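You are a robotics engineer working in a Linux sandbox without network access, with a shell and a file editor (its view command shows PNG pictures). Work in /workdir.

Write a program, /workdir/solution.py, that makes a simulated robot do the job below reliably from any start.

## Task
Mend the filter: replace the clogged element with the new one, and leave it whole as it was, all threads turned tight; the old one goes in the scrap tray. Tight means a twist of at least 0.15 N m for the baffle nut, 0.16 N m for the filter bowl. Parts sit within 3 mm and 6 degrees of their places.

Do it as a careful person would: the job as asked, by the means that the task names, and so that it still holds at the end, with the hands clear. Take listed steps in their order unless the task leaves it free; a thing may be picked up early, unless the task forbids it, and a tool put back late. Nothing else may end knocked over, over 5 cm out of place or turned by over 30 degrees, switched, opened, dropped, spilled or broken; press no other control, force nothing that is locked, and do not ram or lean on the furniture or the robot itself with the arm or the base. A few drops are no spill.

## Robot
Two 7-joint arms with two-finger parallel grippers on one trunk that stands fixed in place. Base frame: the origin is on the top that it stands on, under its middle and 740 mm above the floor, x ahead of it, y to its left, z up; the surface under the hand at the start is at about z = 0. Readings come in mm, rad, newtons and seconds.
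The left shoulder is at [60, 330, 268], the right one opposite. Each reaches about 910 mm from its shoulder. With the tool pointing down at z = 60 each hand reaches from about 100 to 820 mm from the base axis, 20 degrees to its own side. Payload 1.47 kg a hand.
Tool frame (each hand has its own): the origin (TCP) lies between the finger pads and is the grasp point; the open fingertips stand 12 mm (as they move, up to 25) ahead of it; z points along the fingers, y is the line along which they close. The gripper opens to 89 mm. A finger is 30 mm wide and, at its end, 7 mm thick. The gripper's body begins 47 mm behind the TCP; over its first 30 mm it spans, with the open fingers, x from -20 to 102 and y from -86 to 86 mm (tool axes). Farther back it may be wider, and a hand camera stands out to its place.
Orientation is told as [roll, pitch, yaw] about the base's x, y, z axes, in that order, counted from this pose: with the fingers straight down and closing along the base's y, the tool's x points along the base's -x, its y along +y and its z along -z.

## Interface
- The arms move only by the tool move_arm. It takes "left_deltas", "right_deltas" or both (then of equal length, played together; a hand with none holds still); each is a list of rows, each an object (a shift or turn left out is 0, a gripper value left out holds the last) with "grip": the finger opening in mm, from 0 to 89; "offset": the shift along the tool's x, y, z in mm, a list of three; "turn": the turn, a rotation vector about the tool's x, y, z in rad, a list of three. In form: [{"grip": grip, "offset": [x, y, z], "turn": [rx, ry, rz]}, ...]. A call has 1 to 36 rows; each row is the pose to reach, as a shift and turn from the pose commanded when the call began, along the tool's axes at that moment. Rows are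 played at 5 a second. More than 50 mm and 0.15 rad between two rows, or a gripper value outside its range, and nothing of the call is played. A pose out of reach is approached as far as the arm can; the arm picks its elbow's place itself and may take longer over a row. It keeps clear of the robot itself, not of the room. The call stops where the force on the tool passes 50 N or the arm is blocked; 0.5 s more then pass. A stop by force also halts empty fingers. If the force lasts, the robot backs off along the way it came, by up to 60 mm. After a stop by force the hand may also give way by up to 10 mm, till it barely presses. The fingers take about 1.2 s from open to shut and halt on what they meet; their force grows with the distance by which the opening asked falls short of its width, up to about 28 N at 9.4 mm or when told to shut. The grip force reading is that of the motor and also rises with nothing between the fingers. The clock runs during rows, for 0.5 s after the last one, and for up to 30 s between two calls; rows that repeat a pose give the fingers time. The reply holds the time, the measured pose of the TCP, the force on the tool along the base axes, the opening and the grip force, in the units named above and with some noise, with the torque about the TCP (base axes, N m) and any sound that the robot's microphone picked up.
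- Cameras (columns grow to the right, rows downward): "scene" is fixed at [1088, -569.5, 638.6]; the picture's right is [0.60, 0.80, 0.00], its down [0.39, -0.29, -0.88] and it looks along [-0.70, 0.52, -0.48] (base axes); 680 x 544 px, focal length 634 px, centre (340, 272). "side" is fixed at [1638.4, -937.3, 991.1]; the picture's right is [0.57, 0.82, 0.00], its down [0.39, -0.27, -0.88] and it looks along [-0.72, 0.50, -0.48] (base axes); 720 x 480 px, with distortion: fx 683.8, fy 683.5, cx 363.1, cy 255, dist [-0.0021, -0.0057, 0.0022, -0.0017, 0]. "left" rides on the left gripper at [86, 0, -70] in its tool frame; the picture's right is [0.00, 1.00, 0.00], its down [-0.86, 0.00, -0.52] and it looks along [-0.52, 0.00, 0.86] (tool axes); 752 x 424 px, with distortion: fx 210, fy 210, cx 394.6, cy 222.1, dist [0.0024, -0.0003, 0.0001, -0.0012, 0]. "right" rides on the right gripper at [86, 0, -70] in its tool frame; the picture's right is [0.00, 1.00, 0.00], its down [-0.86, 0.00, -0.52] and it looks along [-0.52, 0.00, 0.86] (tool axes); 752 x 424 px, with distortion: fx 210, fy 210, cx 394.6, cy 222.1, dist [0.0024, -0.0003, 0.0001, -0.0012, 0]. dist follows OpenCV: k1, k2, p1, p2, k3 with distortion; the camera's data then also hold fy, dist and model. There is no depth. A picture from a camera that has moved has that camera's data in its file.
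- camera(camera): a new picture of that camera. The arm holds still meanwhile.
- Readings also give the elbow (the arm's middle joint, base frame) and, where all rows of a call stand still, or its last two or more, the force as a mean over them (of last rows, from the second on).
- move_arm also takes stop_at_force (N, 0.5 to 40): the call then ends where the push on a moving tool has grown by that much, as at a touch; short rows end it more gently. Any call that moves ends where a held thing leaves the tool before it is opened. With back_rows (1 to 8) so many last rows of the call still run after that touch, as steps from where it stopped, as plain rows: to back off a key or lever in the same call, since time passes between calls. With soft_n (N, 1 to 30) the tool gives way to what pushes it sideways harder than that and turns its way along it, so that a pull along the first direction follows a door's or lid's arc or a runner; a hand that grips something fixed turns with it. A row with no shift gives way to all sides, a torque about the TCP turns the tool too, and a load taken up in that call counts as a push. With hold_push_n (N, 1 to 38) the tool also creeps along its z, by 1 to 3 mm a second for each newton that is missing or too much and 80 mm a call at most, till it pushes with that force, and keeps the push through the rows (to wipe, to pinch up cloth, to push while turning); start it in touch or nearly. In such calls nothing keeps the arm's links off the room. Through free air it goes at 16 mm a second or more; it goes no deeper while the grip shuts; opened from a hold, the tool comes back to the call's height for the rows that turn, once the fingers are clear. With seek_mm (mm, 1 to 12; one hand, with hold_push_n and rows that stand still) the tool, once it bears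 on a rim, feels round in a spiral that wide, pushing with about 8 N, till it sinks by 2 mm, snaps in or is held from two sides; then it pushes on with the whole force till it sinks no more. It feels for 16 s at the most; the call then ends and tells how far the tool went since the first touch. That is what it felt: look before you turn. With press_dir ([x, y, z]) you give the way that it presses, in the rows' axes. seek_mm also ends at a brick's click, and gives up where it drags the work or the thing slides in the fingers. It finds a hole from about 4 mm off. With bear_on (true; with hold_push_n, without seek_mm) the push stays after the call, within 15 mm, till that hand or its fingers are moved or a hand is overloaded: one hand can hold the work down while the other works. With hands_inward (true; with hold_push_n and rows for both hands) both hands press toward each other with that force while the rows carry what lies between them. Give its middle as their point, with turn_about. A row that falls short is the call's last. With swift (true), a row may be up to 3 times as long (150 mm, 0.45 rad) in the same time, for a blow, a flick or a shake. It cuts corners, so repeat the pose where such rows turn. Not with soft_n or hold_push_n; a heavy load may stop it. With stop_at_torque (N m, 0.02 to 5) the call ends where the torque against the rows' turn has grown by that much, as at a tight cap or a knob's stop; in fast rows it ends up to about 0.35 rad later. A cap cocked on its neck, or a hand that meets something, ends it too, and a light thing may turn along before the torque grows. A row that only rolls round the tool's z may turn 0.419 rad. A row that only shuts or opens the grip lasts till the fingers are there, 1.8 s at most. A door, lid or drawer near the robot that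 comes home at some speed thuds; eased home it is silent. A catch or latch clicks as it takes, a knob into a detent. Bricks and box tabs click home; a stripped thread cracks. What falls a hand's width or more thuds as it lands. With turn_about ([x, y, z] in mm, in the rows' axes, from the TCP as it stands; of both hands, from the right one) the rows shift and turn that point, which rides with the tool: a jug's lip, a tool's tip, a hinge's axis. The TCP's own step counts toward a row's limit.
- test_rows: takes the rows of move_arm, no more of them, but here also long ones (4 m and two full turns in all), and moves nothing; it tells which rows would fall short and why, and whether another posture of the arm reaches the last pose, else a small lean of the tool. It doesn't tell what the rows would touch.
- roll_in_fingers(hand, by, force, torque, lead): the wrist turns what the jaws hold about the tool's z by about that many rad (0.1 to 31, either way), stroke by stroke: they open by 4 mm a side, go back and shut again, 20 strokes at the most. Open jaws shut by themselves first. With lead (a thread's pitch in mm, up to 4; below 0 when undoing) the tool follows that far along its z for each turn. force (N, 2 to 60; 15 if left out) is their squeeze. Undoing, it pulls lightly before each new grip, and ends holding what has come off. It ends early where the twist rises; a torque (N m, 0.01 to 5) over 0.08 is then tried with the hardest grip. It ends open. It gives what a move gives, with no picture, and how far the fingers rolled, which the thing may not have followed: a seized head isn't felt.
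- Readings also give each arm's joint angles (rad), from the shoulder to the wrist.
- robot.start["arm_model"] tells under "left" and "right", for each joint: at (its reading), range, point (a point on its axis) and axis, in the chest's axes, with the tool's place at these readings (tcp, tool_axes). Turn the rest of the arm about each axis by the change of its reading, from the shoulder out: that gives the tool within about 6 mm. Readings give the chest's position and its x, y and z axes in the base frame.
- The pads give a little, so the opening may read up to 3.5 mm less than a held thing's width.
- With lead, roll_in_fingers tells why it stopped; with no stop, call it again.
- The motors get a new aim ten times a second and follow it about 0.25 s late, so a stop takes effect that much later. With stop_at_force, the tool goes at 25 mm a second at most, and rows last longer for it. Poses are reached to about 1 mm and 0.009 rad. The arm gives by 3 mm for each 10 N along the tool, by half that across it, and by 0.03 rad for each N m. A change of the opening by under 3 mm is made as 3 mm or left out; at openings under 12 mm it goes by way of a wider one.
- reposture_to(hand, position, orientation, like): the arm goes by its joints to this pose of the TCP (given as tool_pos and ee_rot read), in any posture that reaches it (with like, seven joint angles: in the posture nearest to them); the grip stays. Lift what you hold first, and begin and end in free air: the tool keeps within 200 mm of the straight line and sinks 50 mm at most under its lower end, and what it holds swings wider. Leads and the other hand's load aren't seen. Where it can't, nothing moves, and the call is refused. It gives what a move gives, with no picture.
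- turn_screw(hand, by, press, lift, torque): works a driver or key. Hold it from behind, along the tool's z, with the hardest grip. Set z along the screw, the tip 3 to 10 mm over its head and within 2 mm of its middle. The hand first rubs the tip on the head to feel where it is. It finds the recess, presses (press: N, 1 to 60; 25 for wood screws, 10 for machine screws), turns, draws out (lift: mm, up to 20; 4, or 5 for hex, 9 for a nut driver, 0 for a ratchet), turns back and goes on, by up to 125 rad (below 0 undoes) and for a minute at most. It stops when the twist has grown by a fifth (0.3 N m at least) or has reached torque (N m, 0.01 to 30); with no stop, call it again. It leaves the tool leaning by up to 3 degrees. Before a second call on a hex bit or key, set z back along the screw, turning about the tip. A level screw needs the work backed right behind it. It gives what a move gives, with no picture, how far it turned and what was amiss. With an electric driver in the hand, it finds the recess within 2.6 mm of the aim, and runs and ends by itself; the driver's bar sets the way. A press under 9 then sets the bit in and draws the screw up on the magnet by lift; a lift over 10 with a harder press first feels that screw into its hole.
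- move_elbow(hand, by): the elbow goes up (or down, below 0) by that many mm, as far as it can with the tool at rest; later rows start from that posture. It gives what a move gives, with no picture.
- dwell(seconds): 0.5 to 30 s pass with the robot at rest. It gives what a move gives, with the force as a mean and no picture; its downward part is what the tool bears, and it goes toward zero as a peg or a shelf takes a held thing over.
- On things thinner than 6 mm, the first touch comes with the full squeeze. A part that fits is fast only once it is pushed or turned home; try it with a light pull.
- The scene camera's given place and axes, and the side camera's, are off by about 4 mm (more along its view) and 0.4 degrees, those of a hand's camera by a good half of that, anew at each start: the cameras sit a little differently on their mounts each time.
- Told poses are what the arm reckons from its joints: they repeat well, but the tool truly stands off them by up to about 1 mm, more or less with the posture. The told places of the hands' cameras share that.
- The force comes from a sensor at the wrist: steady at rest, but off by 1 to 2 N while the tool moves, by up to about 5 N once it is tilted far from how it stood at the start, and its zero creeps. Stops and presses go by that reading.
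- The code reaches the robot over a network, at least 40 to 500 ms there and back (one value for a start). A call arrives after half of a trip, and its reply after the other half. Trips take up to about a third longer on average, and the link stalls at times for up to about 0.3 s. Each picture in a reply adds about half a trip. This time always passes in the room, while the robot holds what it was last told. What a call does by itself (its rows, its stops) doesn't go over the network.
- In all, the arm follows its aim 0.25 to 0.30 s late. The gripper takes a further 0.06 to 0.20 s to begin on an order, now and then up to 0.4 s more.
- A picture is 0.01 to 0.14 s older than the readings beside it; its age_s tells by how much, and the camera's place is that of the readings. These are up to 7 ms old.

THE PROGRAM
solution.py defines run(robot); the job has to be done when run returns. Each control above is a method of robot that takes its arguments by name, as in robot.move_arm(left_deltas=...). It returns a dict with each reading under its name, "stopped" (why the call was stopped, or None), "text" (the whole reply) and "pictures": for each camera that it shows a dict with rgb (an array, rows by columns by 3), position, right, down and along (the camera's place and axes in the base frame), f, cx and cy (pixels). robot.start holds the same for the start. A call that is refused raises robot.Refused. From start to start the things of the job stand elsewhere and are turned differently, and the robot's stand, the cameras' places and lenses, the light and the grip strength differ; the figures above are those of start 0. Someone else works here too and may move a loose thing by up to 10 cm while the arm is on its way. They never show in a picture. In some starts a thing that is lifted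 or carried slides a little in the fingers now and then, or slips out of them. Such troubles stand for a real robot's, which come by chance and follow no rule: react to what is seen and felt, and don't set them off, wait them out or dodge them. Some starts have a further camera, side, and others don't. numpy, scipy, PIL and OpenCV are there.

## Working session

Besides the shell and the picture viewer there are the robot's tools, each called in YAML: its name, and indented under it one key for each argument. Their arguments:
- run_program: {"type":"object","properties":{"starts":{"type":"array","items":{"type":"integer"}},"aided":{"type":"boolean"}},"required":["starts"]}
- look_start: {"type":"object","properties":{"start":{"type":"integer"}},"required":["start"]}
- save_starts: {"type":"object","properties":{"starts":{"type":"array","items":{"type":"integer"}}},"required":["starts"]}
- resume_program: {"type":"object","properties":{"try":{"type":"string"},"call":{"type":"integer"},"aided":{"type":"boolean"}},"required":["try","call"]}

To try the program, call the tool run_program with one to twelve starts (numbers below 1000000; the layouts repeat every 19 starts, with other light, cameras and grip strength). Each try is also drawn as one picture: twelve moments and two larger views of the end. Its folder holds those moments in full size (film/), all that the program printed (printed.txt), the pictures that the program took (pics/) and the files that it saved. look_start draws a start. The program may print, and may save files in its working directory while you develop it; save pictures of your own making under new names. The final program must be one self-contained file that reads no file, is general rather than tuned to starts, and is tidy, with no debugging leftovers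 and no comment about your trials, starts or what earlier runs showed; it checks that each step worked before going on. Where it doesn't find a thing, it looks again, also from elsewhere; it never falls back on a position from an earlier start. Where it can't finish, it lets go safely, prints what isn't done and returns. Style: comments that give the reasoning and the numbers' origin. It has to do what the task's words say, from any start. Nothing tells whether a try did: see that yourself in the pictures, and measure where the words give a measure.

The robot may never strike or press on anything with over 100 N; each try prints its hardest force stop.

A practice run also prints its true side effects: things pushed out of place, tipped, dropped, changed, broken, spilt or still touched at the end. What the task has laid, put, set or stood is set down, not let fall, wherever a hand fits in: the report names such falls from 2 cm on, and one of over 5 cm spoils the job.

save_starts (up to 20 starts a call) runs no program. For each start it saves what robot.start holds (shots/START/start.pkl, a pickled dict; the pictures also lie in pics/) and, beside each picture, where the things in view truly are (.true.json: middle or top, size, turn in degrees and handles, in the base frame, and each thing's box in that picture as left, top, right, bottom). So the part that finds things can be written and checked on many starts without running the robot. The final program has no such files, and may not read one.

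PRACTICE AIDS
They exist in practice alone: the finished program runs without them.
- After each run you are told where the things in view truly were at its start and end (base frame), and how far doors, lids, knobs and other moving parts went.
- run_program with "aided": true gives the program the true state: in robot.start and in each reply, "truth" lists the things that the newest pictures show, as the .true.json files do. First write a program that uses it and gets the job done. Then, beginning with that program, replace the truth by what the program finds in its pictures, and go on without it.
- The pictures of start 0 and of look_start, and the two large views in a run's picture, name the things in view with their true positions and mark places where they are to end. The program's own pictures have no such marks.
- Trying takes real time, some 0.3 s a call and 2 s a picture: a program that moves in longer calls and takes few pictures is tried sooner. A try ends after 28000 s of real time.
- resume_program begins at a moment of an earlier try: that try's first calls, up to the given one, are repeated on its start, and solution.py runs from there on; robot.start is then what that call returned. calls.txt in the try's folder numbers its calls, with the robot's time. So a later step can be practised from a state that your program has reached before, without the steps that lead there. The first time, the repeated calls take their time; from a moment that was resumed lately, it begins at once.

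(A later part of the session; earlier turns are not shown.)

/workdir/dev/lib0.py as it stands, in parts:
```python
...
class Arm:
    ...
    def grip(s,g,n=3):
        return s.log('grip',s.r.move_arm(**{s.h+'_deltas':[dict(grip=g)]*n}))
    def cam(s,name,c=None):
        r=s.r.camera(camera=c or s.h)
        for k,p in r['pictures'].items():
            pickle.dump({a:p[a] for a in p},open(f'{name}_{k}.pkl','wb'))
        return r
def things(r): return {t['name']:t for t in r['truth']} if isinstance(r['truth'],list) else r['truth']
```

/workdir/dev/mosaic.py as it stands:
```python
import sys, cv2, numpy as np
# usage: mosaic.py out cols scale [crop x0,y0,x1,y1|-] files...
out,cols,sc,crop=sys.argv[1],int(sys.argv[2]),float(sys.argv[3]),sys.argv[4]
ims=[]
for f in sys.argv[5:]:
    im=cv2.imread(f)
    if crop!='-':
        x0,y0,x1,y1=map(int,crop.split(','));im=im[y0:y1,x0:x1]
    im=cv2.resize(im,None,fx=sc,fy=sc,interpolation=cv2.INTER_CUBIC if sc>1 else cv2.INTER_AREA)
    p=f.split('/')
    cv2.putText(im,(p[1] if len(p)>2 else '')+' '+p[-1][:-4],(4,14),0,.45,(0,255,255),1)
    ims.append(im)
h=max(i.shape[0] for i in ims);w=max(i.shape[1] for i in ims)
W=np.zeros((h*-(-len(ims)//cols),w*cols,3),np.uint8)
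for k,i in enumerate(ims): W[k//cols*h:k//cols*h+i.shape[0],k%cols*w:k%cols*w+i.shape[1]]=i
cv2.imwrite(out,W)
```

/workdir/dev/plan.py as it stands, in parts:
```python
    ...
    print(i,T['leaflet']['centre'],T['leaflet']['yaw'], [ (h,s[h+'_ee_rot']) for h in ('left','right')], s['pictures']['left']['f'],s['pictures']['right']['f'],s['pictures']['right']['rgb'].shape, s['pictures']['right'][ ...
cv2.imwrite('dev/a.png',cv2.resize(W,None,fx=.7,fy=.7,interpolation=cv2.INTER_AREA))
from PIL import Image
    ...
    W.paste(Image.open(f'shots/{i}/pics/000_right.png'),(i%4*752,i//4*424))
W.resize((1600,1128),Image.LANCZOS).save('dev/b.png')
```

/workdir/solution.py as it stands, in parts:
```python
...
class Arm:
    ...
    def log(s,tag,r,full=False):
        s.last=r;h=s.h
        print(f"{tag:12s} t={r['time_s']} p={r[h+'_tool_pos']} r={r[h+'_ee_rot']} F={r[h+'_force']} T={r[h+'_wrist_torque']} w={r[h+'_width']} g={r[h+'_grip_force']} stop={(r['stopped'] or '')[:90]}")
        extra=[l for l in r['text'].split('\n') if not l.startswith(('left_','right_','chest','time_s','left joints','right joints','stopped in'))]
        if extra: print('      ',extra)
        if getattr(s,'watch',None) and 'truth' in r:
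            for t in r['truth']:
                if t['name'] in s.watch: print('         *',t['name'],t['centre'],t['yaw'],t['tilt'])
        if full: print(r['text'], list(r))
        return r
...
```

```bash
cd /workdir; cat runs/010_start0/printed.txt | sed -e 's/ g=[0-9.]* / /' -e 's/  */ /g' | cut -c1-170 | awk '/^ \*/{printf " %s\n",$0;next}{printf "%s",$0}' | head -48 | cut -c1-250
```

```text
push10 t=804.9 p=[500.7, -57.2, 119.3] r=[0.001, 0.0, -1.571] F=[-2.3, -1.2, 10.6] T=[-0.12, 0.25, 0.0] w=54.4 stop=  * bowl guard [501.0, -57.0, 83.0] 0.0 0
push14 t=808.0 p=[500.9, -57.1, 119.2] r=[0.0, 0.0, -1.571] F=[-3.9, -2.1, 14.1] T=[-0.18, 0.34, 0.0] w=54.4 stop=  * bowl guard [501.0, -57.0, 83.0] 0.0 0
push18 t=811.2 p=[501.2, -57.0, 119.0] r=[0.0, 0.0, -1.571] F=[-5.6, -3.0, 17.5] T=[-0.2, 0.38, 0.01] w=54.4 stop=  * bowl guard [501.0, -57.0, 83.0] 0.0 0
push22 t=814.3 p=[500.5, -57.4, 118.0] r=[-0.002, 0.002, -1.571] F=[-10.1, -6.6, 22.6] T=[-0.13, 0.41, 0.04] w=54.4 stop= ['heard: snap']  * bowl guard [500.0, -57.0, 82.0] 0.0 0
push26 t=817.5 p=[500.5, -57.3, 117.3] r=[0.0, 0.004, -1.571] F=[-10.0, -6.1, 25.3] T=[-0.13, 0.49, 0.05] w=54.4 stop=  * bowl guard [500.0, -57.0, 82.0] 0.0 0
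go t=821.1 p=[500.4, -57.3, 117.3] r=[0.0, 0.004, -1.571] F=[-5.8, -3.1, 16.3] T=[-0.1, 0.36, 0.04] w=54.4 stop=  * bowl guard [500.0, -57.0, 82.0] 0.0 0
go t=828.2 p=[500.2, -57.4, 117.3] r=[0.002, 0.002, -1.571] F=[4.5, 3.0, -13.4] T=[0.13, -0.24, 0.02] w=54.4 stop=  * bowl guard [500.0, -57.0, 82.0] 0.0 0
go t=830.0 p=[499.6, -56.8, 246.4] r=[-0.002, -0.005, -1.569] F=[0.6, 0.5, -0.2] T=[-0.08, 0.08, 0.0] w=54.4 stop= ['heard: pop']  * bowl guard [499.0, -57.0, 211.0] 0.0 1
go t=832.1 p=[430.3, -219.6, 239.3] r=[0.0, -0.004, -1.571] F=[0.4, 0.6, -0.4] T=[-0.09, 0.05, 0.01] w=54.4 stop=  * bowl guard [430.0, -220.0, 204.0] 0.0 1
go t=834.0 p=[430.2, -219.5, 80.3] r=[-0.003, 0.003, -1.571] F=[0.4, 0.4, 0.0] T=[-0.06, 0.06, 0.0] w=54.4 stop=  * bowl guard [430.0, -219.0, 45.0] 0.0 0
go t=836.0 p=[430.3, -219.6, 67.3] r=[-0.003, 0.003, -1.571] F=[0.3, 0.5, 0.5] T=[-0.08, -0.01, 0.0] w=54.4 stop=stopped in row 7 (right hand): the force on the tool chan  * bowl guard [430.0, -219.0, 32.0] 0.0 0
grip t=837.9 p=[430.3, -219.6, 67.2] r=[-0.003, 0.003, -1.571] F=[0.5, 0.3, 0.1] T=[-0.05, 0.06, 0.01] w=79.9 stop=  * bowl guard [430.0, -219.0, 32.0] 0.0 0
go t=839.6 p=[429.1, -220.6, 199.9] r=[0.001, 0.004, -1.571] F=[0.2, 0.3, 0.1] T=[-0.06, 0.02, -0.01] w=79.9 stop=  * bowl guard [430.0, -219.0, 32.0] 0.0 0
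go t=841.8 p=[499.2, -56.2, 199.4] r=[0.002, -0.005, -1.566] F=[0.4, 0.7, 0.1] T=[-0.1, 0.05, 0.01] w=79.9 stop=  * bowl guard [430.0, -219.0, 32.0] 0.0 0
go t=843.3 p=[499.9, -57.2, 125.0] r=[0.003, 0.0, -1.567] F=[0.1, 0.5, 0.2] T=[-0.07, 0.02, 0.01] w=79.9 stop=  * bowl guard [430.0, -219.0, 32.0] 0.0 0
grip t=845.4 p=[500.1, -57.2, 125.2] r=[0.003, 0.0, -1.567] F=[0.4, 0.3, 0.5] T=[-0.05, 0.05, 0.01] w=46.8 stop=  * filter bowl [500.0, -57.0, 101.0] -101.0 0
twist t=847.0 p=[500.0, -57.2, 125.2] r=[0.005, 0.0, -1.592] F=[0.4, 0.1, 0.2] T=[-0.07, 0.02, 0.3] w=46.8 stop=  * filter bowl [500.0, -57.0, 101.0] -102.0 0
twist t=848.5 p=[500.0, -57.1, 125.2] r=[0.006, 0.0, -1.613] F=[0.8, 0.3, 0.4] T=[-0.07, 0.07, 0.45] w=46.8 stop=  * filter bowl [500.0, -57.0, 101.0] -103.0 0
twist t=850.0 p=[500.1, -56.6, 125.2] r=[0.0, 0.005, -1.644] F=[1.2, 1.3, 0.2] T=[-0.06, 0.07, 0.45] w=46.8 stop=  * filter bowl [500.0, -57.0, 101.0] -103.0 0
twist t=851.6 p=[500.1, -57.3, 125.3] r=[0.0, 0.005, -1.679] F=[0.1, -1.8, 0.8] T=[-0.11, 0.08, 0.39] w=46.8 stop=  * filter bowl [500.0, -57.0, 101.0] -103.0 0
twist t=853.1 p=[500.0, -56.7, 125.3] r=[0.0, 0.006, -1.709] F=[1.0, 2.0, 0.4] T=[-0.08, 0.02, 0.35] w=46.4 stop=  * filter bowl [500.0, -57.0, 101.0] -103.0 0
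twist t=854.6 p=[499.9, -57.3, 125.2] r=[0.0, 0.003, -1.742] F=[-0.4, -1.4, 0.7] T=[-0.08, 0.08, 0.25] w=46.4 stop=  * filter bowl [500.0, -57.0, 101.0] -103.0 0
twist t=856.1 p=[500.0, -56.8, 125.2] r=[0.0, 0.004, -1.768] F=[1.0, 0.8, 0.2] T=[-0.1, 0.05, 0.37] w=46.1 stop=  * filter bowl [500.0, -57.0, 101.0] -103.0 0
twist t=857.7 p=[500.2, -56.1, 125.4] r=[0.0, 0.003, -1.794] F=[1.8, 1.5, 0.2] T=[-0.09, 0.08, 0.6] w=45.5 stop=  * filter bowl [500.0, -57.0, 101.0] -103.0 0
twist t=859.2 p=[500.1, -56.6, 125.4] r=[0.0, 0.004, -1.817] F=[0.0, 0.4, 0.6] T=[-0.08, 0.08, 0.67] w=46.1 stop=  * filter bowl [500.0, -57.0, 101.0] -103.0 0
twist t=860.8 p=[500.2, -56.0, 125.4] r=[0.0, 0.003, -1.847] F=[1.5, 2.5, 0.1] T=[-0.07, 0.02, 0.7] w=46.4 stop=  * filter bowl [500.0, -57.0, 101.0] -103.0 0
untwist t=862.4 p=[500.2, -56.0, 125.4] r=[0.0, 0.005, -1.845] F=[0.6, 4.8, 0.2] T=[-0.1, 0.02, -0.18] w=46.4 stop=  * filter bowl [500.0, -57.0, 101.0] -103.0 0
untwist t=863.9 p=[500.2, -56.1, 125.4] r=[0.0, 0.009, -1.82] F=[0.4, 5.3, 0.1] T=[-0.11, -0.02, -0.24] w=46.4 stop=  * filter bowl [500.0, -57.0, 101.0] -101.0 0
untwist t=865.4 p=[500.2, -56.1, 125.4] r=[0.0, 0.007, -1.789] F=[0.2, 5.3, 0.2] T=[-0.07, 0.01, -0.29] w=46.4 stop=  * filter bowl [500.0, -57.0, 101.0] -100.0 0
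untwist t=867.0 p=[500.2, -56.1, 125.4] r=[0.0, 0.007, -1.766] F=[-1.6, 3.9, 1.0] T=[-0.1, 0.0, -0.29] w=46.1 stop=  * filter bowl [500.0, -57.0, 101.0] -98.0 0
untwist t=868.5 p=[500.2, -56.1, 125.5] r=[0.0, 0.005, -1.73] F=[-1.7, 3.7, 1.1] T=[-0.1, 0.01, -0.25] w=46.1 stop=  * filter bowl [500.0, -57.0, 101.0] -97.0 0
untwist t=870.1 p=[500.2, -56.1, 125.5] r=[0.0, 0.005, -1.705] F=[-1.8, 3.6, 1.2] T=[-0.1, -0.02, -0.27] w=46.1 stop=  * filter bowl [500.0, -57.0, 101.0] -95.0 0
untwist t=871.6 p=[500.2, -56.1, 125.5] r=[0.0, 0.007, -1.669] F=[-1.4, 3.2, 0.9] T=[-0.07, 0.01, -0.24] w=46.1 stop=  * filter bowl [500.0, -57.0, 101.0] -93.0 0
untwist t=873.1 p=[500.2, -56.1, 125.5] r=[0.0, 0.007, -1.642] F=[-1.4, 3.0, 0.9] T=[-0.05, -0.01, -0.22] w=46.1 stop=  * filter bowl [500.0, -57.0, 101.0] -92.0 0
untwist t=874.7 p=[500.2, -56.1, 125.5] r=[-0.001, 0.007, -1.613] F=[-1.3, 2.9, 0.9] T=[-0.03, 0.03, -0.2] w=46.1 stop=  * filter bowl [500.0, -57.0, 101.0] -90.0 0
untwist t=876.2 p=[500.2, -56.2, 125.5] r=[0.0, 0.007, -1.581] F=[-1.6, 3.1, 0.8] T=[-0.03, 0.01, -0.18] w=46.1 stop=  * filter bowl [500.0, -57.0, 101.0] -88.0 0
untwist t=877.7 p=[500.2, -56.2, 125.5] r=[0.0, 0.007, -1.548] F=[-1.7, 3.5, 0.7] T=[-0.05, 0.0, -0.17] w=46.1 stop=  * filter bowl [500.0, -57.0, 101.0] -86.0 0
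untwist t=879.3 p=[500.2, -56.1, 125.5] r=[0.0, 0.005, -1.513] F=[-1.8, 3.4, 0.8] T=[-0.07, -0.01, -0.12] w=46.1 stop=  * filter bowl [500.0, -57.0, 101.0] -84.0 0
untwist t=880.8 p=[500.2, -56.1, 125.5] r=[0.0, 0.006, -1.487] F=[-1.9, 3.5, 0.6] T=[-0.07, -0.03, -0.13] w=46.1 stop=  * filter bowl [500.0, -57.0, 101.0] -83.0 0
untwist t=882.3 p=[500.2, -56.2, 125.5] r=[0.0, 0.005, -1.457] F=[-1.5, 3.2, 0.7] T=[-0.07, 0.01, -0.1] w=46.1 stop=  * filter bowl [500.0, -57.0, 101.0] -81.0 0
roll0.25 t=895.1 p=[500.1, -56.1, 125.4] r=[0.002, 0.005, -1.681] F=[0.1, 0.4, 0.0] T=[-0.06, 0.01, 0.0] w=69.1 stop=the twist at the wrist rose to the torque asked for ['fingers rolled: 0.175', 'strokes: 2', 'stopped: the twist at the wrist rose to 
roll0.35 t=908.7 p=[500.4, -55.4, 125.1] r=[0.002, 0.007, -1.815] F=[0.2, 0.4, 0.3] T=[-0.06, 0.03, 0.01] w=68.4 stop=the twist at the wrist rose to the torque asked for ['fingers rolled: 0.017', 'strokes: 2', 'stopped: the twist at the wrist rose to
roll0.5 t=922.7 p=[500.1, -55.7, 125.1] r=[0.002, 0.009, -1.939] F=[0.3, 0.3, 0.3] T=[-0.04, 0.04, 0.01] w=68.8 stop=the twist at the wrist rose to the torque asked for ['fingers rolled: 0.017', 'strokes: 2', 'stopped: the twist at the wrist rose to 
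roll0.8 t=938.8 p=[500.5, -56.9, 125.4] r=[-0.004, 0.008, -2.743] F=[0.1, 0.4, 0.2] T=[-0.06, 0.01, 0.0] w=69.7 stop=the twist at the wrist rose to the torque asked for ['fingers rolled: 0.524', 'strokes: 2', 'stopped: the twist at the wrist rose to 
```

```bash
cd /workdir; cat dev/lib0.py > solution.py; cat >> solution.py <<'E'
def run(robot):
    a=Arm(robot,'right')
    def brief(tag,r):
        a.last=r
        t=things(r)['baffle nut']
        print(tag,r['right_ee_rot'][2],r['right_wrist_torque'][2],r['right_width'],t['yaw'],r['stopped'],[l for l in r['text'].split('\n') if 'heard' in l or 'rolled' in l])
    a.grip(0)
    for k in range(5):
        brief('twist',robot.move_arm(right_deltas=[dict(turn=[0,0,0.03])]*4))
    for k in range(12):
        brief('untwist',robot.move_arm(right_deltas=[dict(turn=[0,0,-0.06])]*4))
    for t in (0.16,0.22,0.3,0.4,0.6):
        brief('roll%s'%t,robot.roll_in_fingers(hand='right',by=6,force=30,lead=1.0,torque=t))
E
```

```text
(no output)
```

resume_program:
  try: "007_start0"
  call: 129
  aided: true

```text
start 0: the program ran to its end; ended at 793 s after 23 calls; force stops 0; side effects: none; picture: runs/011_start0/film.png
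truly, at the start (base frame, mm): new element middle [647.0, -44.0, 17.0], turned 54.0 degrees; baffle nut middle [500.0, -57.0, 103.0], turned 0.0 degrees; filter bowl middle [500.0, -57.0, 101.0], turned 0.0 degrees; bowl guard middle [500.0, -57.0, 82.0], turned 0.0 degrees; clogged element middle [500.0, -57.0, 79.0], turned 0.0 degrees; filter scrap top [199.0, -135.0, 4.0], turned 12.0 degrees; leaflet middle [623.0, 190.0, 133.0], turned -4.0 degrees; scrap tray middle [199.0, -135.0, 15.0], turned 12.0 degrees
truly, at the end (base frame, mm): new element middle [501.0, -57.0, 79.0], turned 54.0 degrees; baffle nut middle [500.0, -57.0, 103.0], turned -28.0 degrees; filter bowl middle [549.0, -201.0, 51.0], turned 117.0 degrees; bowl guard middle [430.0, -220.0, 32.0], turned 0.0 degrees; clogged element middle [199.0, -134.0, 21.0], turned 1.0 degrees; filter scrap top [199.0, -135.0, 4.0], turned 12.0 degrees; leaflet middle [623.0, 190.0, 133.0], turned -4.0 degrees; scrap tray middle [199.0, -135.0, 15.0], turned 12.0 degrees
grip         t=643.9 p=[499.8, -56.6, 124.6] r=[-0.01, 0.009, 2.555] F=[2.0, 1.4, 0.1] T=[-0.26, 0.17, 0.06] w=24.8 g=28.6 stop=
twist 2.532 0.16 24.8 -17.0 None []
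twist 2.5 0.08 24.8 -17.0 None []
twist 2.471 0.13 24.8 -17.0 None []
twist 2.438 0.13 24.8 -17.0 None []
twist 2.408 0.14 24.8 -17.0 None []
untwist 2.457 -0.15 24.8 -15.0 None []
untwist 2.522 -0.16 24.8 -11.0 None []
untwist 2.581 -0.11 24.8 -8.0 None []
untwist 2.637 -0.09 24.8 -5.0 None []
untwist 2.702 -0.08 24.8 -1.0 None []
untwist 2.765 -0.05 24.8 3.0 None []
untwist 2.822 -0.06 24.8 6.0 None []
untwist 2.881 -0.02 24.8 9.0 None []
untwist 2.941 -0.03 24.8 13.0 None []
untwist 3.004 -0.02 24.8 16.0 None []
untwist 3.063 -0.01 24.8 20.0 None []
untwist 3.124 -0.02 24.8 23.0 None []
roll0.16 2.592 0.0 37.6 -3.0 the twist at the wrist rose to the torque asked for ['fingers rolled: 0.349']
roll0.22 2.33 0.0 37.3 -11.0 the twist at the wrist rose to the torque asked for ['fingers rolled: 0.175']
roll0.3 2.187 0.0 36.0 -20.0 the twist at the wrist rose to the torque asked for ['fingers rolled: 0.017']
roll0.4 2.101 0.0 36.0 -26.0 None ['fingers rolled: 6.004']
roll0.6 2.4 0.0 36.7 -28.0 None ['fingers rolled: 6.004']
```

```bash
cd /workdir; cat > dev/geo.py <<'E'
import pickle, json, glob, numpy as np, cv2
def proj(p,P):
    d=np.asarray(P,float)-p['position']; z=d@p['along']; x=d@p['right']/z; y=d@p['down']/z
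    if 'dist' in p:
        k1,k2,p1,p2,k3=p['dist']; r=x*x+y*y; g=1+r*(k1+r*(k2+r*k3))
        x,y=x*g+2*p1*x*y+p2*(r+2*x*x), y*g+p1*(r+2*y*y)+2*p2*x*y
    u=p['cx']+p['f']*x; v=p['cy']+p.get('fy',p['f'])*y
    return np.stack([np.where(z>10,u,-1e4),np.where(z>10,v,-1e4)],-1)
def truth(i):
    T={}
    for f in glob.glob(f'shots/{i}/pics/*.true.json'):
        for x in json.load(open(f))['things']: T[x['name']]=x
    return T
def start(i): return pickle.load(open(f'shots/{i}/start.pkl','rb'))
E
cat > dev/ortho.py <<'E'
import sys; sys.path.insert(0,'dev')
from geo import *
ims=[]
for i,c in ((0,'side'),(10,'scene'),(9,'side'),(17,'side'),(6,'side'),(3,'side')):
    s=start(i);T=truth(i);f=T['bowl guard'];a=np.radians(f['yaw']);u=np.array([np.cos(a),np.sin(a),0]);v=np.array([-u[1],u[0],0])
    U,V=np.meshgrid(np.arange(-1000,1000,4.),np.arange(800,-600,-4.))
    o=np.array([*f['centre'][:2],0])
    P=o+U[...,None]*u+V[...,None]*v
    p=s['pictures'][c];uv=proj(p,P).astype(np.float32)
    im=cv2.remap(p['rgb'],uv[...,0],uv[...,1],cv2.INTER_LINEAR)[...,::-1].copy()
    for k in range(0,500,50):cv2.line(im,(k,0),(k,350),(0,255,255) if k==250 else (90,90,90),1)
    for k in range(0,350,50):cv2.line(im,(0,k),(500,k),(0,255,255) if k==200 else (90,90,90),1)
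    for y in (330,-330,0):
        q=np.array([60 if y else 0,y,0])-o; cv2.circle(im,(int(250+q@u/4),int(200-q@v/4)),12,(0,0,255),1)
    cv2.putText(im,str(i),(5,20),0,.7,(255,255,255),2);ims.append(im)
cv2.imwrite('dev/a.png',np.vstack([np.hstack(ims[:3]),np.hstack(ims[3:])]))
# leaflet seen in its own frame
ims=[]
for i,c in ((2,'scene'),(9,'scene'),(15,'scene'),(13,'scene'),(4,'right'),(18,'right')):
    T=truth(i)
    if 'leaflet' not in T: continue
    p=start(i)['pictures'][c];f=T['leaflet'];a=np.radians(f['yaw']);u=np.array([np.cos(a),np.sin(a),0]);v=np.array([-u[1],u[0],0])
    o=np.array([*f['centre'][:2],0])-v*96.5
    lean=np.radians(30); w=v*np.sin(lean)+np.array([0,0,np.cos(lean)])
    U,V=np.meshgrid(np.arange(-250,250,1.7),np.arange(350,-40,-1.7))
    uv=proj(p,o+U[...,None]*u+V[...,None]*w).astype(np.float32)
    im=cv2.remap(p['rgb'],uv[...,0],uv[...,1],cv2.INTER_LINEAR)[...,::-1].copy()
    cv2.rectangle(im,(int(40/1.7),int((350-305)/1.7)),(int(460/1.7),int(350/1.7)),(0,0,255),1);ims.append(im)
cv2.imwrite('dev/b.png',np.hstack(ims))
E
python3 dev/ortho.py
```

```text
(no output)
```

View /workdir/dev/a.png

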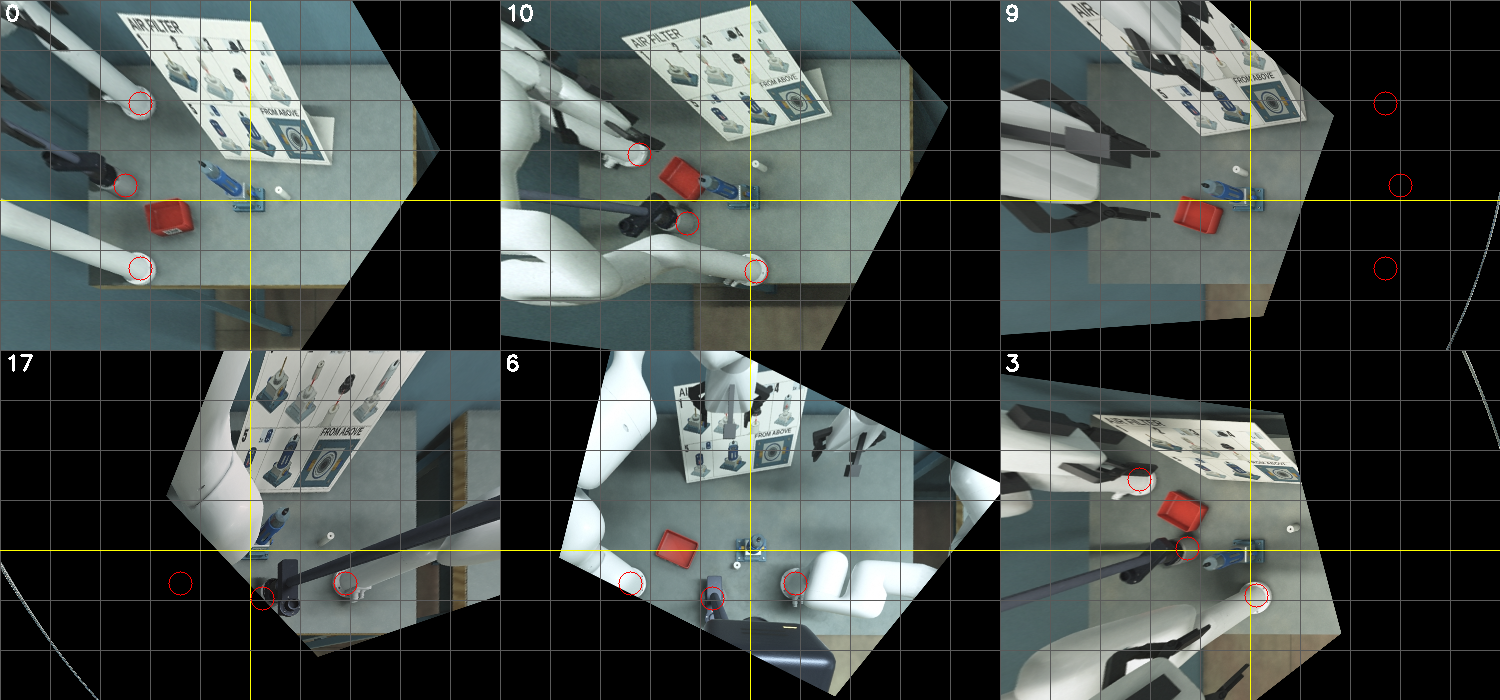

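View /workdir/dev/b.png

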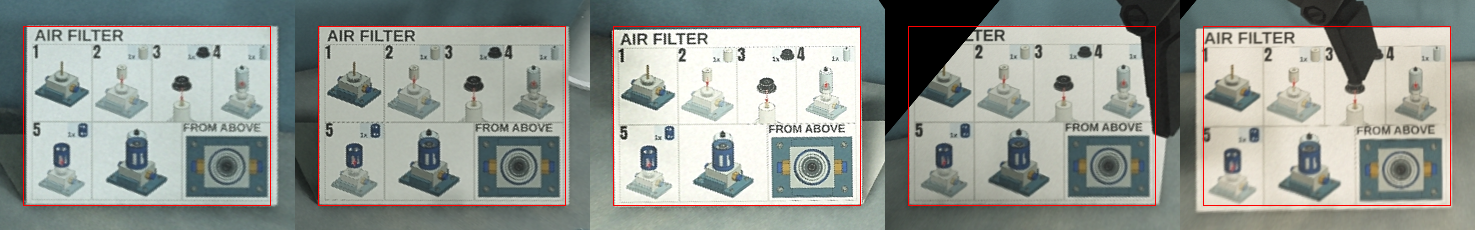

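```bash
cd /workdir; mkdir -p src
cat > src/a_head.py <<'E'
import re
from dataclasses import dataclass

import cv2
import numpy as np
from scipy.optimize import least_squares
from scipy.spatial.transform import Rotation

UP = np.array([0.0, 0.0, 1.0])


class Trouble(Exception):
    pass


class Dropped(Trouble):
    pass


@dataclass(frozen=True)
class Kind:
    name: str
    radius: float
    height: float
    seat: float
    width: float
    grip_at: float
    rest: float = 0.0
    rim: float = 0.0
    pitch: float = 0.0


GUARD = Kind("bowl guard", 27, 64, 50, 54.3, 66, 1, 88)
BOWL = Kind("filter bowl", 23, 102, 50, 46.4, 75, 7, 11, 2.0)
NUT = Kind("baffle nut", 16, 14, 96, 24.8, 29, 6, 9, 1.0)
OLD = Kind("clogged element", 13, 34, 62, 25.6, 35, 0, 43)
NEW = Kind("new element", 13, 34, 62, 25.6, 35, 0, 43)


def heading(yaw):
    return np.array([np.cos(yaw), np.sin(yaw), 0.0])


def at(xy, z):
    return np.array([xy[0], xy[1], z], float)


def wrap(angle):
    return (angle + np.pi) % (2 * np.pi) - np.pi


def tool_axes(yaw, tilt=0.0):
    return (Rotation.from_euler("z", yaw).as_matrix() @ np.diag([-1.0, 1.0, -1.0])
            @ Rotation.from_euler("y", tilt).as_matrix())
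E
cat > src/c_arm.py <<'E'


SHOULDERS = {"left": np.array([60.0, 330.0, 268.0]), "right": np.array([60.0, -330.0, 268.0])}
UPPER_ARM, FOREARM = 298.0, 351.0
WRIST_BACK, WRIST_ASIDE = 247.0, 76.0


def tip_reach(width):
    return float(np.interp(width, [26, 46, 54, 70, 89], [25.5, 23.7, 22.8, 19.0, 13.0]))


def hand_points(width):
    half, tip = width / 2, tip_reach(width)
    points = [(x, s * (half + out), z) for x in (-15, 0, 15) for s in (-1, 1)
              for out, z in ((0, tip), (7, tip), (12, tip - 22), (24, tip - 45), (42, -47))]
    points += [(x, y, -47) for x in (-20, 20) for y in (-45, -15, 15, 45)]
    points += [(x, y, z) for x in (-40, 40) for y in (-60, -20, 20, 60) for z in (-80, -120)]
    points += [(-58, y, -90) for y in (-20, 20)]
    points += [(x, y, z) for x in (50, 76, 102) for y in (-16, 16) for z in (-50, -90)]
    points += [(*50 * heading(a)[:2], z) for a in np.arange(8) * np.pi / 4 for z in (-170, -230, -290)]
    return np.array(points, float)


class Link:
    def __init__(self, robot):
        self.robot = robot
        self.reading = robot.start

    def call(self, control, **arguments):
        self.reading = getattr(self.robot, control)(**arguments)
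        return self.reading


class Arm:
    def __init__(self, link, side):
        self.link, self.side = link, side
        self.shoulder = SHOULDERS[side]
        self.held = None

    def read(self, name):
        return np.array(self.link.reading[f"{self.side}_{name}"], float)

    @property
    def pos(self):
        return self.read("tool_pos")

    @property
    def axes(self):
        return Rotation.from_euler("xyz", self.read("ee_rot")).as_matrix() @ tool_axes(0)

    @property
    def width(self):
        return float(self.read("width"))

    @property
    def pose(self):
        axes = self.axes
        yaw = np.arctan2(-axes[0, 1], axes[1, 1])
        roll = self.read("joint angles")[6] * (1 if self.side == "left" else -1)
        rough = self.azimuth(self.pos) + np.pi + roll
        return np.array([*self.pos, rough + wrap(yaw - rough), np.arctan2(axes[2, 0], -axes[2, 2])])

    def azimuth(self, xy):
        return np.arctan2(xy[1] - self.shoulder[1], xy[0] - self.shoulder[0])

    def distance(self, xy):
        return np.hypot(xy[0] - self.shoulder[0], xy[1] - self.shoulder[1])

    def wrist(self, pose):
        along = tool_axes(*pose[3:])[:, 2]
        out = heading(self.azimuth(pose))
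        aside = out - along * (out @ along)
        return pose[:3] - WRIST_BACK * along - WRIST_ASIDE * aside / np.linalg.norm(aside)

    def stretch(self, pose):
        return np.linalg.norm(self.wrist(pose) - self.shoulder) / (UPPER_ARM + FOREARM)

    def rows_to(self, poses):
        pos, axes = self.pos, self.axes
        return [{"offset": (axes.T @ (p[:3] - pos)).tolist(),
                 "turn": Rotation.from_matrix(axes.T @ tool_axes(*p[3:])).as_rotvec().tolist()} for p in poses]

    def play(self, rows, **options):
        reply = self.link.call("move_arm", **{self.side + "_deltas": rows}, **options)
        if self.held and self.width < self.held.width - 5:
            kind, self.held = self.held, None
            raise Dropped(f"the {kind.name} slipped out of the fingers")
        return reply

    @staticmethod
    def sample(start, waypoints, step, ease=True):
        poses = []
        for goal in waypoints:
            change = goal - start
            count = max(np.linalg.norm(change[:3]) / step, np.hypot(*change[3:]) / 0.13, 0.1)
            count = int(np.ceil(count * (np.pi / 2 if ease else 1)))
            share = np.arange(1, count + 1) / count
            poses += [start + change * s for s in ((1 - np.cos(np.pi * share)) / 2 if ease else share)]
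            start = goal
        return poses

    def follow(self, waypoints, step=40, grip=None, **options):
        poses = self.sample(self.pose, waypoints, step, ease="stop_at_force" not in options)
        poses.append(poses[-1])
        while poses:
            count, start = 1, self.pose
            while count < min(36, len(poses)) and np.abs(poses[count][3:] - start[3:]).sum() < 3:
                count += 1
            rows = self.rows_to(poses[:count])
            if grip is not None:
                rows[0]["grip"] = grip
            reply = self.play(rows, **options)
            if reply["stopped"] or "out of reach" in reply["text"]:
                return False
            poses = poses[count:]
        return True

    def can_follow(self, waypoints):
        poses, start = [], self.pose
        for goal in waypoints:
            count = int(np.abs(goal[3:] - start[3:]).sum() / 1.5) + 1
            poses += [start + (goal - start) * (k + 1) / count for k in range(count)]
            start = goal
        reply = self.link.robot.test_rows(**{self.side + "_deltas": self.rows_to(poses)})
        return "would fall short" not in reply["text"]

    def settle(self, pose):
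        for _ in range(3):
            lean = Rotation.from_matrix(self.axes.T @ tool_axes(*pose[3:])).magnitude()
            if np.linalg.norm(self.pos - pose[:3]) < 0.45 and lean < 0.006:
                break
            self.follow([pose])

    def shift(self, by, step=20, **options):
        goal = self.pose
        goal[:3] += by
        return self.follow([goal], step, **options)

    def feel_down(self, z, force=4.0):
        return not self.shift(UP * (z - self.pos[2]), step=4, stop_at_force=force)

    def open(self, width):
        self.held = None
        self.play([{"grip": float(min(width, 89))}] * 2)

    def close_on(self, kind):
        self.play([{"grip": 0}] * 2)
        return abs(self.width - kind.width) < 3


class Bench:
    """What stands where."""

    def __init__(self):
        self.filter = self.tray = self.leaflet = None
        self.stack_top = 152.0
        self.loose = {}

    def clearance(self, points, without=()):
        points = np.asarray(points, float)
        x, y, z = points[..., 0], points[..., 1], points[..., 2]

        def post(centre, radius, top):
            return np.maximum(np.hypot(x - centre[0], y - centre[1]) - radius, z - top)

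        def local(place):
            c, s = np.cos(place[2]), np.sin(place[2])
            return (x - place[0]) * c + (y - place[1]) * s, (y - place[1]) * c - (x - place[0]) * s

        def box(place, half_u, half_v, top):
            u, v = local(place)
            return np.maximum(np.maximum(abs(u) - half_u, abs(v) - half_v), z - top)

        gaps = [post(s, 65, 600) for s in SHOULDERS.values()] + [post((0, 0), 50, 600), box((0, 0, 0), 80, 40, 120)]
        if self.filter is not None and "filter" not in without:
            gaps += [box(self.filter, 56, 46, 14), box(self.filter, 56, 34, 50), post(self.filter, 27, self.stack_top)]
        if self.tray is not None and "tray" not in without:
            gaps.append(box(self.tray, 70, 55, 30))
        if self.leaflet is not None:
            u, v = local(self.leaflet)
            gaps.append(np.max([abs(u) - 210, z * 0.5 - v * 0.866, v - 195, z - 265], axis=0))
        for kind, place in self.loose.items():
            if kind not in without:
                for share in (0.0, 0.5, 1.0):
                    centre = place.foot + place.axis * kind.height * share
                    gaps.append(post(centre, kind.radius, centre[2] + kind.radius * np.hypot(*place.axis[:2])))
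        return np.min(gaps, axis=0)


@dataclass
class Place:
    foot: np.ndarray
    axis: np.ndarray
E
cat > dev/aid_job.py <<'E'


import pickle, time
class Job:
    def __init__(self, robot):
        self.link = Link(robot); self.robot = robot
        self.arms = [Arm(self.link, s) for s in SHOULDERS]
        self.bench = Bench(); self.known = {}; self.shots = []; self.rel = {}
        call = self.link.call
        def logged(control, **k):
            r = call(control, **k); self.absorb(r)
            for a in self.arms:
                if a.side + '_deltas' in k or k.get('hand') == a.side:
                    extra = [l for l in r['text'].split('\n') if not l.startswith(('left_','right_','chest','time_s','left joints','right joints'))]
                    t = self.known.get(a.held.name) if a.held else None
                    rel = '' if t is None else f" rel={np.round(a.axes.T@(np.array(t['centre'])-a.pos),1)} tilt={t['tilt']}"
                    print(f"  {r['time_s']} {a.side[0]} {control[:4]} {np.round(a.pose,2).tolist()} w={a.width} F={r[a.side+'_force']} elb={r[a.side+'_elbow']}{rel}", [e[:150] for e in extra] or '')
            return r
        self.link.call = logged
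        self.absorb(robot.start)

    def absorb(self, r):
        for t in r.get('truth', []):
            o = self.known.get(t['name'])
            if o and 'centre' in t and not any(a.held and a.held.name == t['name'] for a in self.arms) and np.linalg.norm(np.subtract(o['centre'], t['centre'])) > 12:
                print('MOVED', t['name'], o['centre'], '->', t['centre'], t['tilt'], t['yaw'])
            self.known[t['name']] = t
        k, b = self.known, self.bench
        if 'filter scrap' in k: b.tray = np.array([*k['filter scrap']['top'][:2], np.radians(k['filter scrap']['yaw'])])
        if 'leaflet' in k:
            a = np.radians(k['leaflet']['yaw']); b.leaflet = np.array([*(np.array(k['leaflet']['centre'][:2]) - 96.5 * heading(a + np.pi / 2)[:2]), a])
        for kind in list(b.loose):
            if kind.name in k: b.loose[kind] = Place(np.array(k[kind.name]['centre']) - UP * kind.height / 2, UP)

    def look(self, arm, tag, cam=None):
        r = self.robot.camera(camera=cam or arm.side); self.absorb(r)
        self.shots.append(dict(tag=tag, pic=list(r['pictures'].values())[0], cam=cam or arm.side, side=arm.side, pos=arm.pos, axes=arm.axes, width=arm.width, truth=dict(self.known), held=arm.held and arm.held.name))

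    def room(self, arm, poses, width, without=()):
        points = hand_points(width)
        if arm.held:
            k = arm.held
            points = np.vstack([points] + [heading(a) * k.radius + UP * k.grip_at for a in np.arange(8) * np.pi / 4])
        return min(self.bench.clearance(points @ tool_axes(*p[3:]).T + p[:3], without).min() for p in poses)

    def best_pose(self, arm, point, width, without=(), tilt=0.0, prefer=None):
        az = arm.azimuth(point)
        prefer = arm.pose[3] - arm.azimuth(arm.pos) if prefer is None else prefer
        best = None
        for turn in ([np.pi] if tilt else np.linspace(0.7, 2 * np.pi - 0.7, 25)):
            pose = np.array([*point, az + turn, tilt])
            room = self.room(arm, [pose + [0, 0, h, 0, 0] for h in (0, 40, 80, 120)], width, without)
            cost = -min(room, 45) + 4 * abs(turn - prefer)
            if best is None or cost < best[0]: best = cost, pose, room
        return best[1], best[2]

    def travel(self, arm, goal, grip=None):
        start = arm.pose
        width = max(arm.width, grip or 0) if not arm.held else arm.width
        want = min(25, self.room(arm, [start], width) - 1, self.room(arm, [goal], width) - 1)
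        for height in np.arange(min(start[2], goal[2]), 460, 20):
            a, b = start.copy(), goal.copy()
            a[2], b[2] = max(a[2], height), max(b[2], height)
            if self.room(arm, arm.sample(a, [b], 20, ease=False), width) < want: continue
            way = [p for p, keep in ((a, a[2] > start[2] + 1), (b, b[2] > goal[2] + 1), (goal, True)) if keep]
            if arm.can_follow(way): break
            print('   refused height', height, goal.round(2))
        else:
            raise Trouble(f'no way to {goal}')
        if not arm.follow(way, 30 if arm.held else 40, grip): raise Trouble('stopped on the way')

    def park(self, arm):
        turn = 2 * np.pi - 1.0 if arm.side == 'right' else 1.0
        goal = np.array([360, arm.shoulder[1], 560, turn, 0])
        if np.linalg.norm(arm.pos - goal[:3]) > 10: self.travel(arm, goal, 89)

    def use(self, arm):
        for other in self.arms:
            if other is not arm: self.park(other)

    @staticmethod
    def strain(arm, xy):
        r = arm.distance(xy)
        return max(330 - r, 0) + max(r - 680, 0) + abs(r - 470) / 100

    def spot(self, arms, kind):
        f = self.bench.filter; best = None
        for radius in range(130, 330, 20):
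            for angle in np.arange(0, 2 * np.pi, 0.13):
                xy = f[:2] + radius * heading(angle)[:2]
                gap = self.bench.clearance(at(xy, 0), (kind,))
                cost = radius / 4 + 2 * max(85 - gap, 0) + sum(self.strain(a, xy) for a in arms) + max(130 - xy[0], 0) * 5
                if best is None or cost < best[0]: best = cost, xy
        return best[1]

    def tilt_for(self, arm, point):
        for tilt in np.radians([0, 15, 25, 35, 45, 52]):
            if max(arm.stretch(np.array([*(point + UP * h), arm.azimuth(point) + np.pi, tilt])) for h in (0, 70)) < 0.975: break
        return tilt

    def put_down(self, arm, xy, floor=0.0, tilt=0.0, without=()):
        kind = arm.held
        pose, room = self.best_pose(arm, at(xy, floor + kind.grip_at), kind.width + 20, without, tilt)
        print('put down', kind.name, pose.round(2), room)
        self.travel(arm, pose + [0, 0, 45, 0, 0]); self.look(arm, 'before_put')
        arm.shift(-UP * 28)
        arm.feel_down(pose[2] - 20)
        arm.open(kind.width + 20)
        self.bench.loose[kind] = Place(at(xy, floor), UP)
        arm.shift(UP * 60, 30); self.look(arm, 'after_put')

    def pick(self, arm, kind):
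        for _ in range(4):
            xy = self.bench.loose[kind].foot
            pose, room = self.best_pose(arm, at(xy, kind.grip_at), kind.width + 24, (kind,))
            print('pick', kind.name, pose.round(2), room)
            self.travel(arm, pose + [0, 0, kind.height - kind.grip_at + 60, 0, 0], min(89, kind.width + 30)); self.look(arm, 'before_pick')
            if self.known[kind.name]['tilt'] > 10: raise Trouble('lying')
            if np.linalg.norm(xy[:2] - self.bench.loose[kind].foot[:2]) > 3: continue
            arm.settle(np.array([*self.bench.loose[kind].foot[:2], arm.pos[2], *pose[3:]]))
            arm.shift(-UP * 30)
            if not arm.feel_down(pose[2], 6) and arm.close_on(kind): break
            arm.open(kind.width + 30); arm.shift(UP * 60)
        else: raise Trouble('no grip')
        arm.held = kind; del self.bench.loose[kind]
        self.look(arm, 'gripped')
        arm.shift(UP * 30)

    def over_filter(self, arm, z, width, tilt=0.0):
        pose, _ = self.best_pose(arm, at(self.bench.filter, z), width, ('filter',), tilt)
        self.travel(arm, pose, None if arm.held else width)
        return pose

    def take_off(self, arm, kind, tilt=0.0):
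        pose = self.over_filter(arm, self.bench.stack_top + 45, min(89, kind.width + 26), tilt); self.look(arm, 'before_off')
        arm.settle(pose)
        arm.feel_down(kind.seat + kind.grip_at - (8 if tilt else 0), 8)
        if not arm.close_on(kind): raise Trouble('no grip')
        if kind.pitch:
            for _ in range(6):
                r = self.link.call('roll_in_fingers', hand=arm.side, by=-31, force=30, lead=-kind.pitch)
                if r['stopped']: break
            if abs(arm.width - kind.width) > 3: raise Trouble('not off')
        arm.held = kind
        top = {GUARD: 152, BOWL: 110, NUT: 105, OLD: 105}[kind]
        arm.shift(UP * 20, 5)
        arm.shift(UP * (top + 20 + kind.grip_at - arm.pos[2]), 20)
        self.bench.stack_top = top
        self.look(arm, 'lifted')

    def put_on(self, arm, kind):
        self.pick(arm, kind)
        pose = self.over_filter(arm, self.bench.stack_top + 15 + kind.grip_at, arm.width); self.look(arm, 'before_on')
        rel = np.array(self.known[kind.name]['centre']) - arm.pos - UP * kind.height / 2
        if np.hypot(*rel[:2]) < 1.5: rel[:2] = 0
        pose[:2] -= rel[:2]; arm.settle(pose)
        arm.feel_down(kind.seat - rel[2] - 5, 3)
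        high = arm.pos[2] + rel[2] - kind.seat - kind.rest
        print('high', kind.name, high)
        if high > 1.8:
            arm.play([{}] * 5, hold_push_n=6, seek_mm=4)
        if kind.pitch:
            arm.held = None
            for _ in range(6):
                r = self.link.call('roll_in_fingers', hand=arm.side, by=31, force=30, lead=kind.pitch, torque=0.22)
                if r['stopped']: break
            self.link.call('roll_in_fingers', hand=arm.side, by=1.5, force=30, lead=kind.pitch, torque=0.3)
        else:
            if kind is GUARD:
                arm.play([{}] * 14, hold_push_n=26); arm.play([{}] * 10, hold_push_n=1)
            arm.open(kind.width + 20)
        self.bench.stack_top = max(self.bench.stack_top, kind.seat + kind.height)
        arm.shift(UP * (self.bench.stack_top + 45 - arm.pos[2])); self.look(arm, 'after_on')

    def do(self):
        g = self.known['bowl guard']; b = self.bench
        b.filter = np.array([*g['centre'][:2], np.radians(g['yaw'])])
        main = min(self.arms, key=lambda a: self.strain(a, b.filter))
        helper = [a for a in self.arms if a is not main][0]
        self.use(main); self.look(helper, 'park'); self.look(helper, 'park_scene', 'scene')
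        b.loose[NEW] = None; self.absorb({})
        az = main.azimuth(b.filter)
        turns = [(1.0, 250), (2.4, 190), (3.9, 230), (5.3, 175)]
        for turn, z in turns if main.side == 'left' else turns[::-1]:
            pose = np.array([*b.filter[:2], z, az + turn, 0])
            print('cal room', self.room(main, [pose], 89, ('filter',)))
            if not main.can_follow([np.array([*main.pos[:2], max(main.pos[2], 250), *main.pose[3:]]), pose]): print('CAL REFUSED'); continue
            self.travel(main, pose, 89); self.look(main, 'cal')
        for kind in (GUARD, BOWL, NUT):
            self.take_off(main, kind); self.put_down(main, self.spot([main], kind))
        def tray_point(arm):
            d = arm.shoulder[:2] - b.tray[:2]
            return b.tray[:2] + d / np.linalg.norm(d) * np.clip(np.linalg.norm(d) - 700, 0, 25)
        arm = main if self.strain(main, b.tray) < self.strain(helper, b.tray) + 10 or main.distance(b.tray) > 680 and helper.distance(b.tray) > 680 else helper
        tilt = self.tilt_for(arm, at(tray_point(arm), 32))
        self.take_off(main, OLD, tilt if arm is main else 0)
        if arm is not main:
            self.put_down(main, self.spot(self.arms, OLD)); self.use(arm); self.pick(arm, OLD)
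        self.put_down(arm, tray_point(arm), 4 - (8 if tilt else 0), tilt, ('tray',))
        if self.strain(main, b.loose[NEW].foot) > 10:
            self.use(helper); self.pick(helper, NEW); self.put_down(helper, self.spot(self.arms, NEW))
        self.use(main)
        for kind in (NEW, NUT, BOWL, GUARD):
            self.put_on(main, kind)
        main.shift(UP * 60)


def run(robot):
    job = Job(robot)
    try:
        job.do()
        print('DONE')
    except Trouble as e:
        print('TROUBLE', e)
        for a in job.arms:
            if a.pos[2] < 400:
                job.link.call('dwell', seconds=3)
                a.held = None; a.shift(UP * (250 - a.pos[2]), grip=89); job.look(a, 'trouble'); job.look(a, 'trouble', 'scene')
    finally:
        pickle.dump(job.shots, open('shots.pkl', 'wb'))
E
cat src/a_head.py src/c_arm.py dev/aid_job.py > solution.py
```

```text
(no output)
```

run_program:
  starts: [3,8]
  aided: true

```text
start 3: the program ran to its end; ended at 7 s after 6 calls; force stops 0; side effects: none; picture: runs/012_start3/film.png
truly, at the start (base frame, mm): new element middle [369.0, -247.0, 17.0], turned -152.0 degrees; baffle nut middle [172.0, -182.0, 103.0], turned -45.0 degrees; filter bowl middle [172.0, -182.0, 101.0], turned -45.0 degrees; bowl guard middle [172.0, -182.0, 82.0], turned -45.0 degrees; clogged element middle [172.0, -182.0, 79.0], turned -45.0 degrees; filter scrap top [108.0, 106.0, 4.0], turned -74.0 degrees; leaflet middle [474.0, 41.0, 133.0], turned -48.0 degrees
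truly, at the end (base frame, mm): new element middle [369.0, -247.0, 17.0], turned -152.0 degrees; baffle nut middle [172.0, -182.0, 103.0], turned -45.0 degrees; filter bowl middle [172.0, -182.0, 101.0], turned -45.0 degrees; bowl guard middle [172.0, -182.0, 82.0], turned -45.0 degrees; clogged element middle [172.0, -182.0, 79.0], turned -45.0 degrees; filter scrap top [108.0, 106.0, 4.0], turned -74.0 degrees; leaflet middle [474.0, 41.0, 133.0], turned -48.0 degrees; scrap tray middle [108.0, 106.0, 15.0], turned -74.0 degrees
   refused height 427.2 [ 360.   -330.    560.      5.28    0.  ]
   refused height 447.2 [ 360.   -330.    560.      5.28    0.  ]
TROUBLE no way to [ 360.         -330.          560.            5.28318531    0.        ]
  6.3 l move [461.9, -23.2, 249.7, 0.0, 0.0] w=88.8 F=[0.0, -0.2, 0.1] elb=[152.8, 267.9, 543.8]

start 8: the program ran to its end; ended at 11 s after 6 calls; force stops 0; side effects: none; picture: runs/012_start8/film.png
truly, at the start (base frame, mm): new element middle [538.0, 174.0, 17.0], turned -69.0 degrees; baffle nut middle [600.0, 57.0, 103.0], turned 180.0 degrees; filter bowl middle [600.0, 57.0, 101.0], turned 180.0 degrees; bowl guard middle [600.0, 57.0, 82.0], turned 180.0 degrees; clogged element middle [600.0, 57.0, 79.0], turned 180.0 degrees; filter scrap top [870.0, -4.0, 4.0], turned -173.0 degrees
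truly, at the end (base frame, mm): new element middle [538.0, 174.0, 17.0], turned -69.0 degrees; baffle nut middle [600.0, 57.0, 103.0], turned 180.0 degrees; filter bowl middle [600.0, 57.0, 101.0], turned 180.0 degrees; bowl guard middle [600.0, 57.0, 82.0], turned 180.0 degrees; clogged element middle [600.0, 57.0, 79.0], turned 180.0 degrees; filter scrap top [870.0, -4.0, 4.0], turned -173.0 degrees
  3.4 r move [367.2, -227.4, 495.6, 5.74, 0.0] w=89.0 F=[0.1, -0.1, 0.0] elb=[21.0, -371.0, 560.0] ['the right forearm leant on something, up to 58 N', 'hardest press of base, trunk or arm so far: 58 N', 'stops so far: 1', 'stopped in row 9 (right hand): the arm was blocked; the commanded pose is now the measured one']
TROUBLE stopped on the way
  10.0 l move [340.5, 194.3, 250.0, 0.0, 0.0] w=89.0 F=[0.1, 0.1, 0.0] elb=[-5.1, 441.9, 535.9] ['hardest press of base, trunk or arm so far: 58 N', 'stops so far: 1']
```

```bash
cd /workdir; ls runs/012_start8/film; python3 dev/mosaic.py dev/a.png 3 0.75 - shots/8/pics/000_side.png shots/3/pics/000_side.png shots/6/pics/000_side.png shots/17/pics/000_side.png $(ls runs/012_start8/film/* | tail -2)
```

```text
00_0s.png
01_0s.png
02_7s.png
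03_7s.png
04_7s.png
05_7s.png
06_11s.png
07_11s.png
08_11s.png
09_11s.png
10_11s.png
11_11s.png
```

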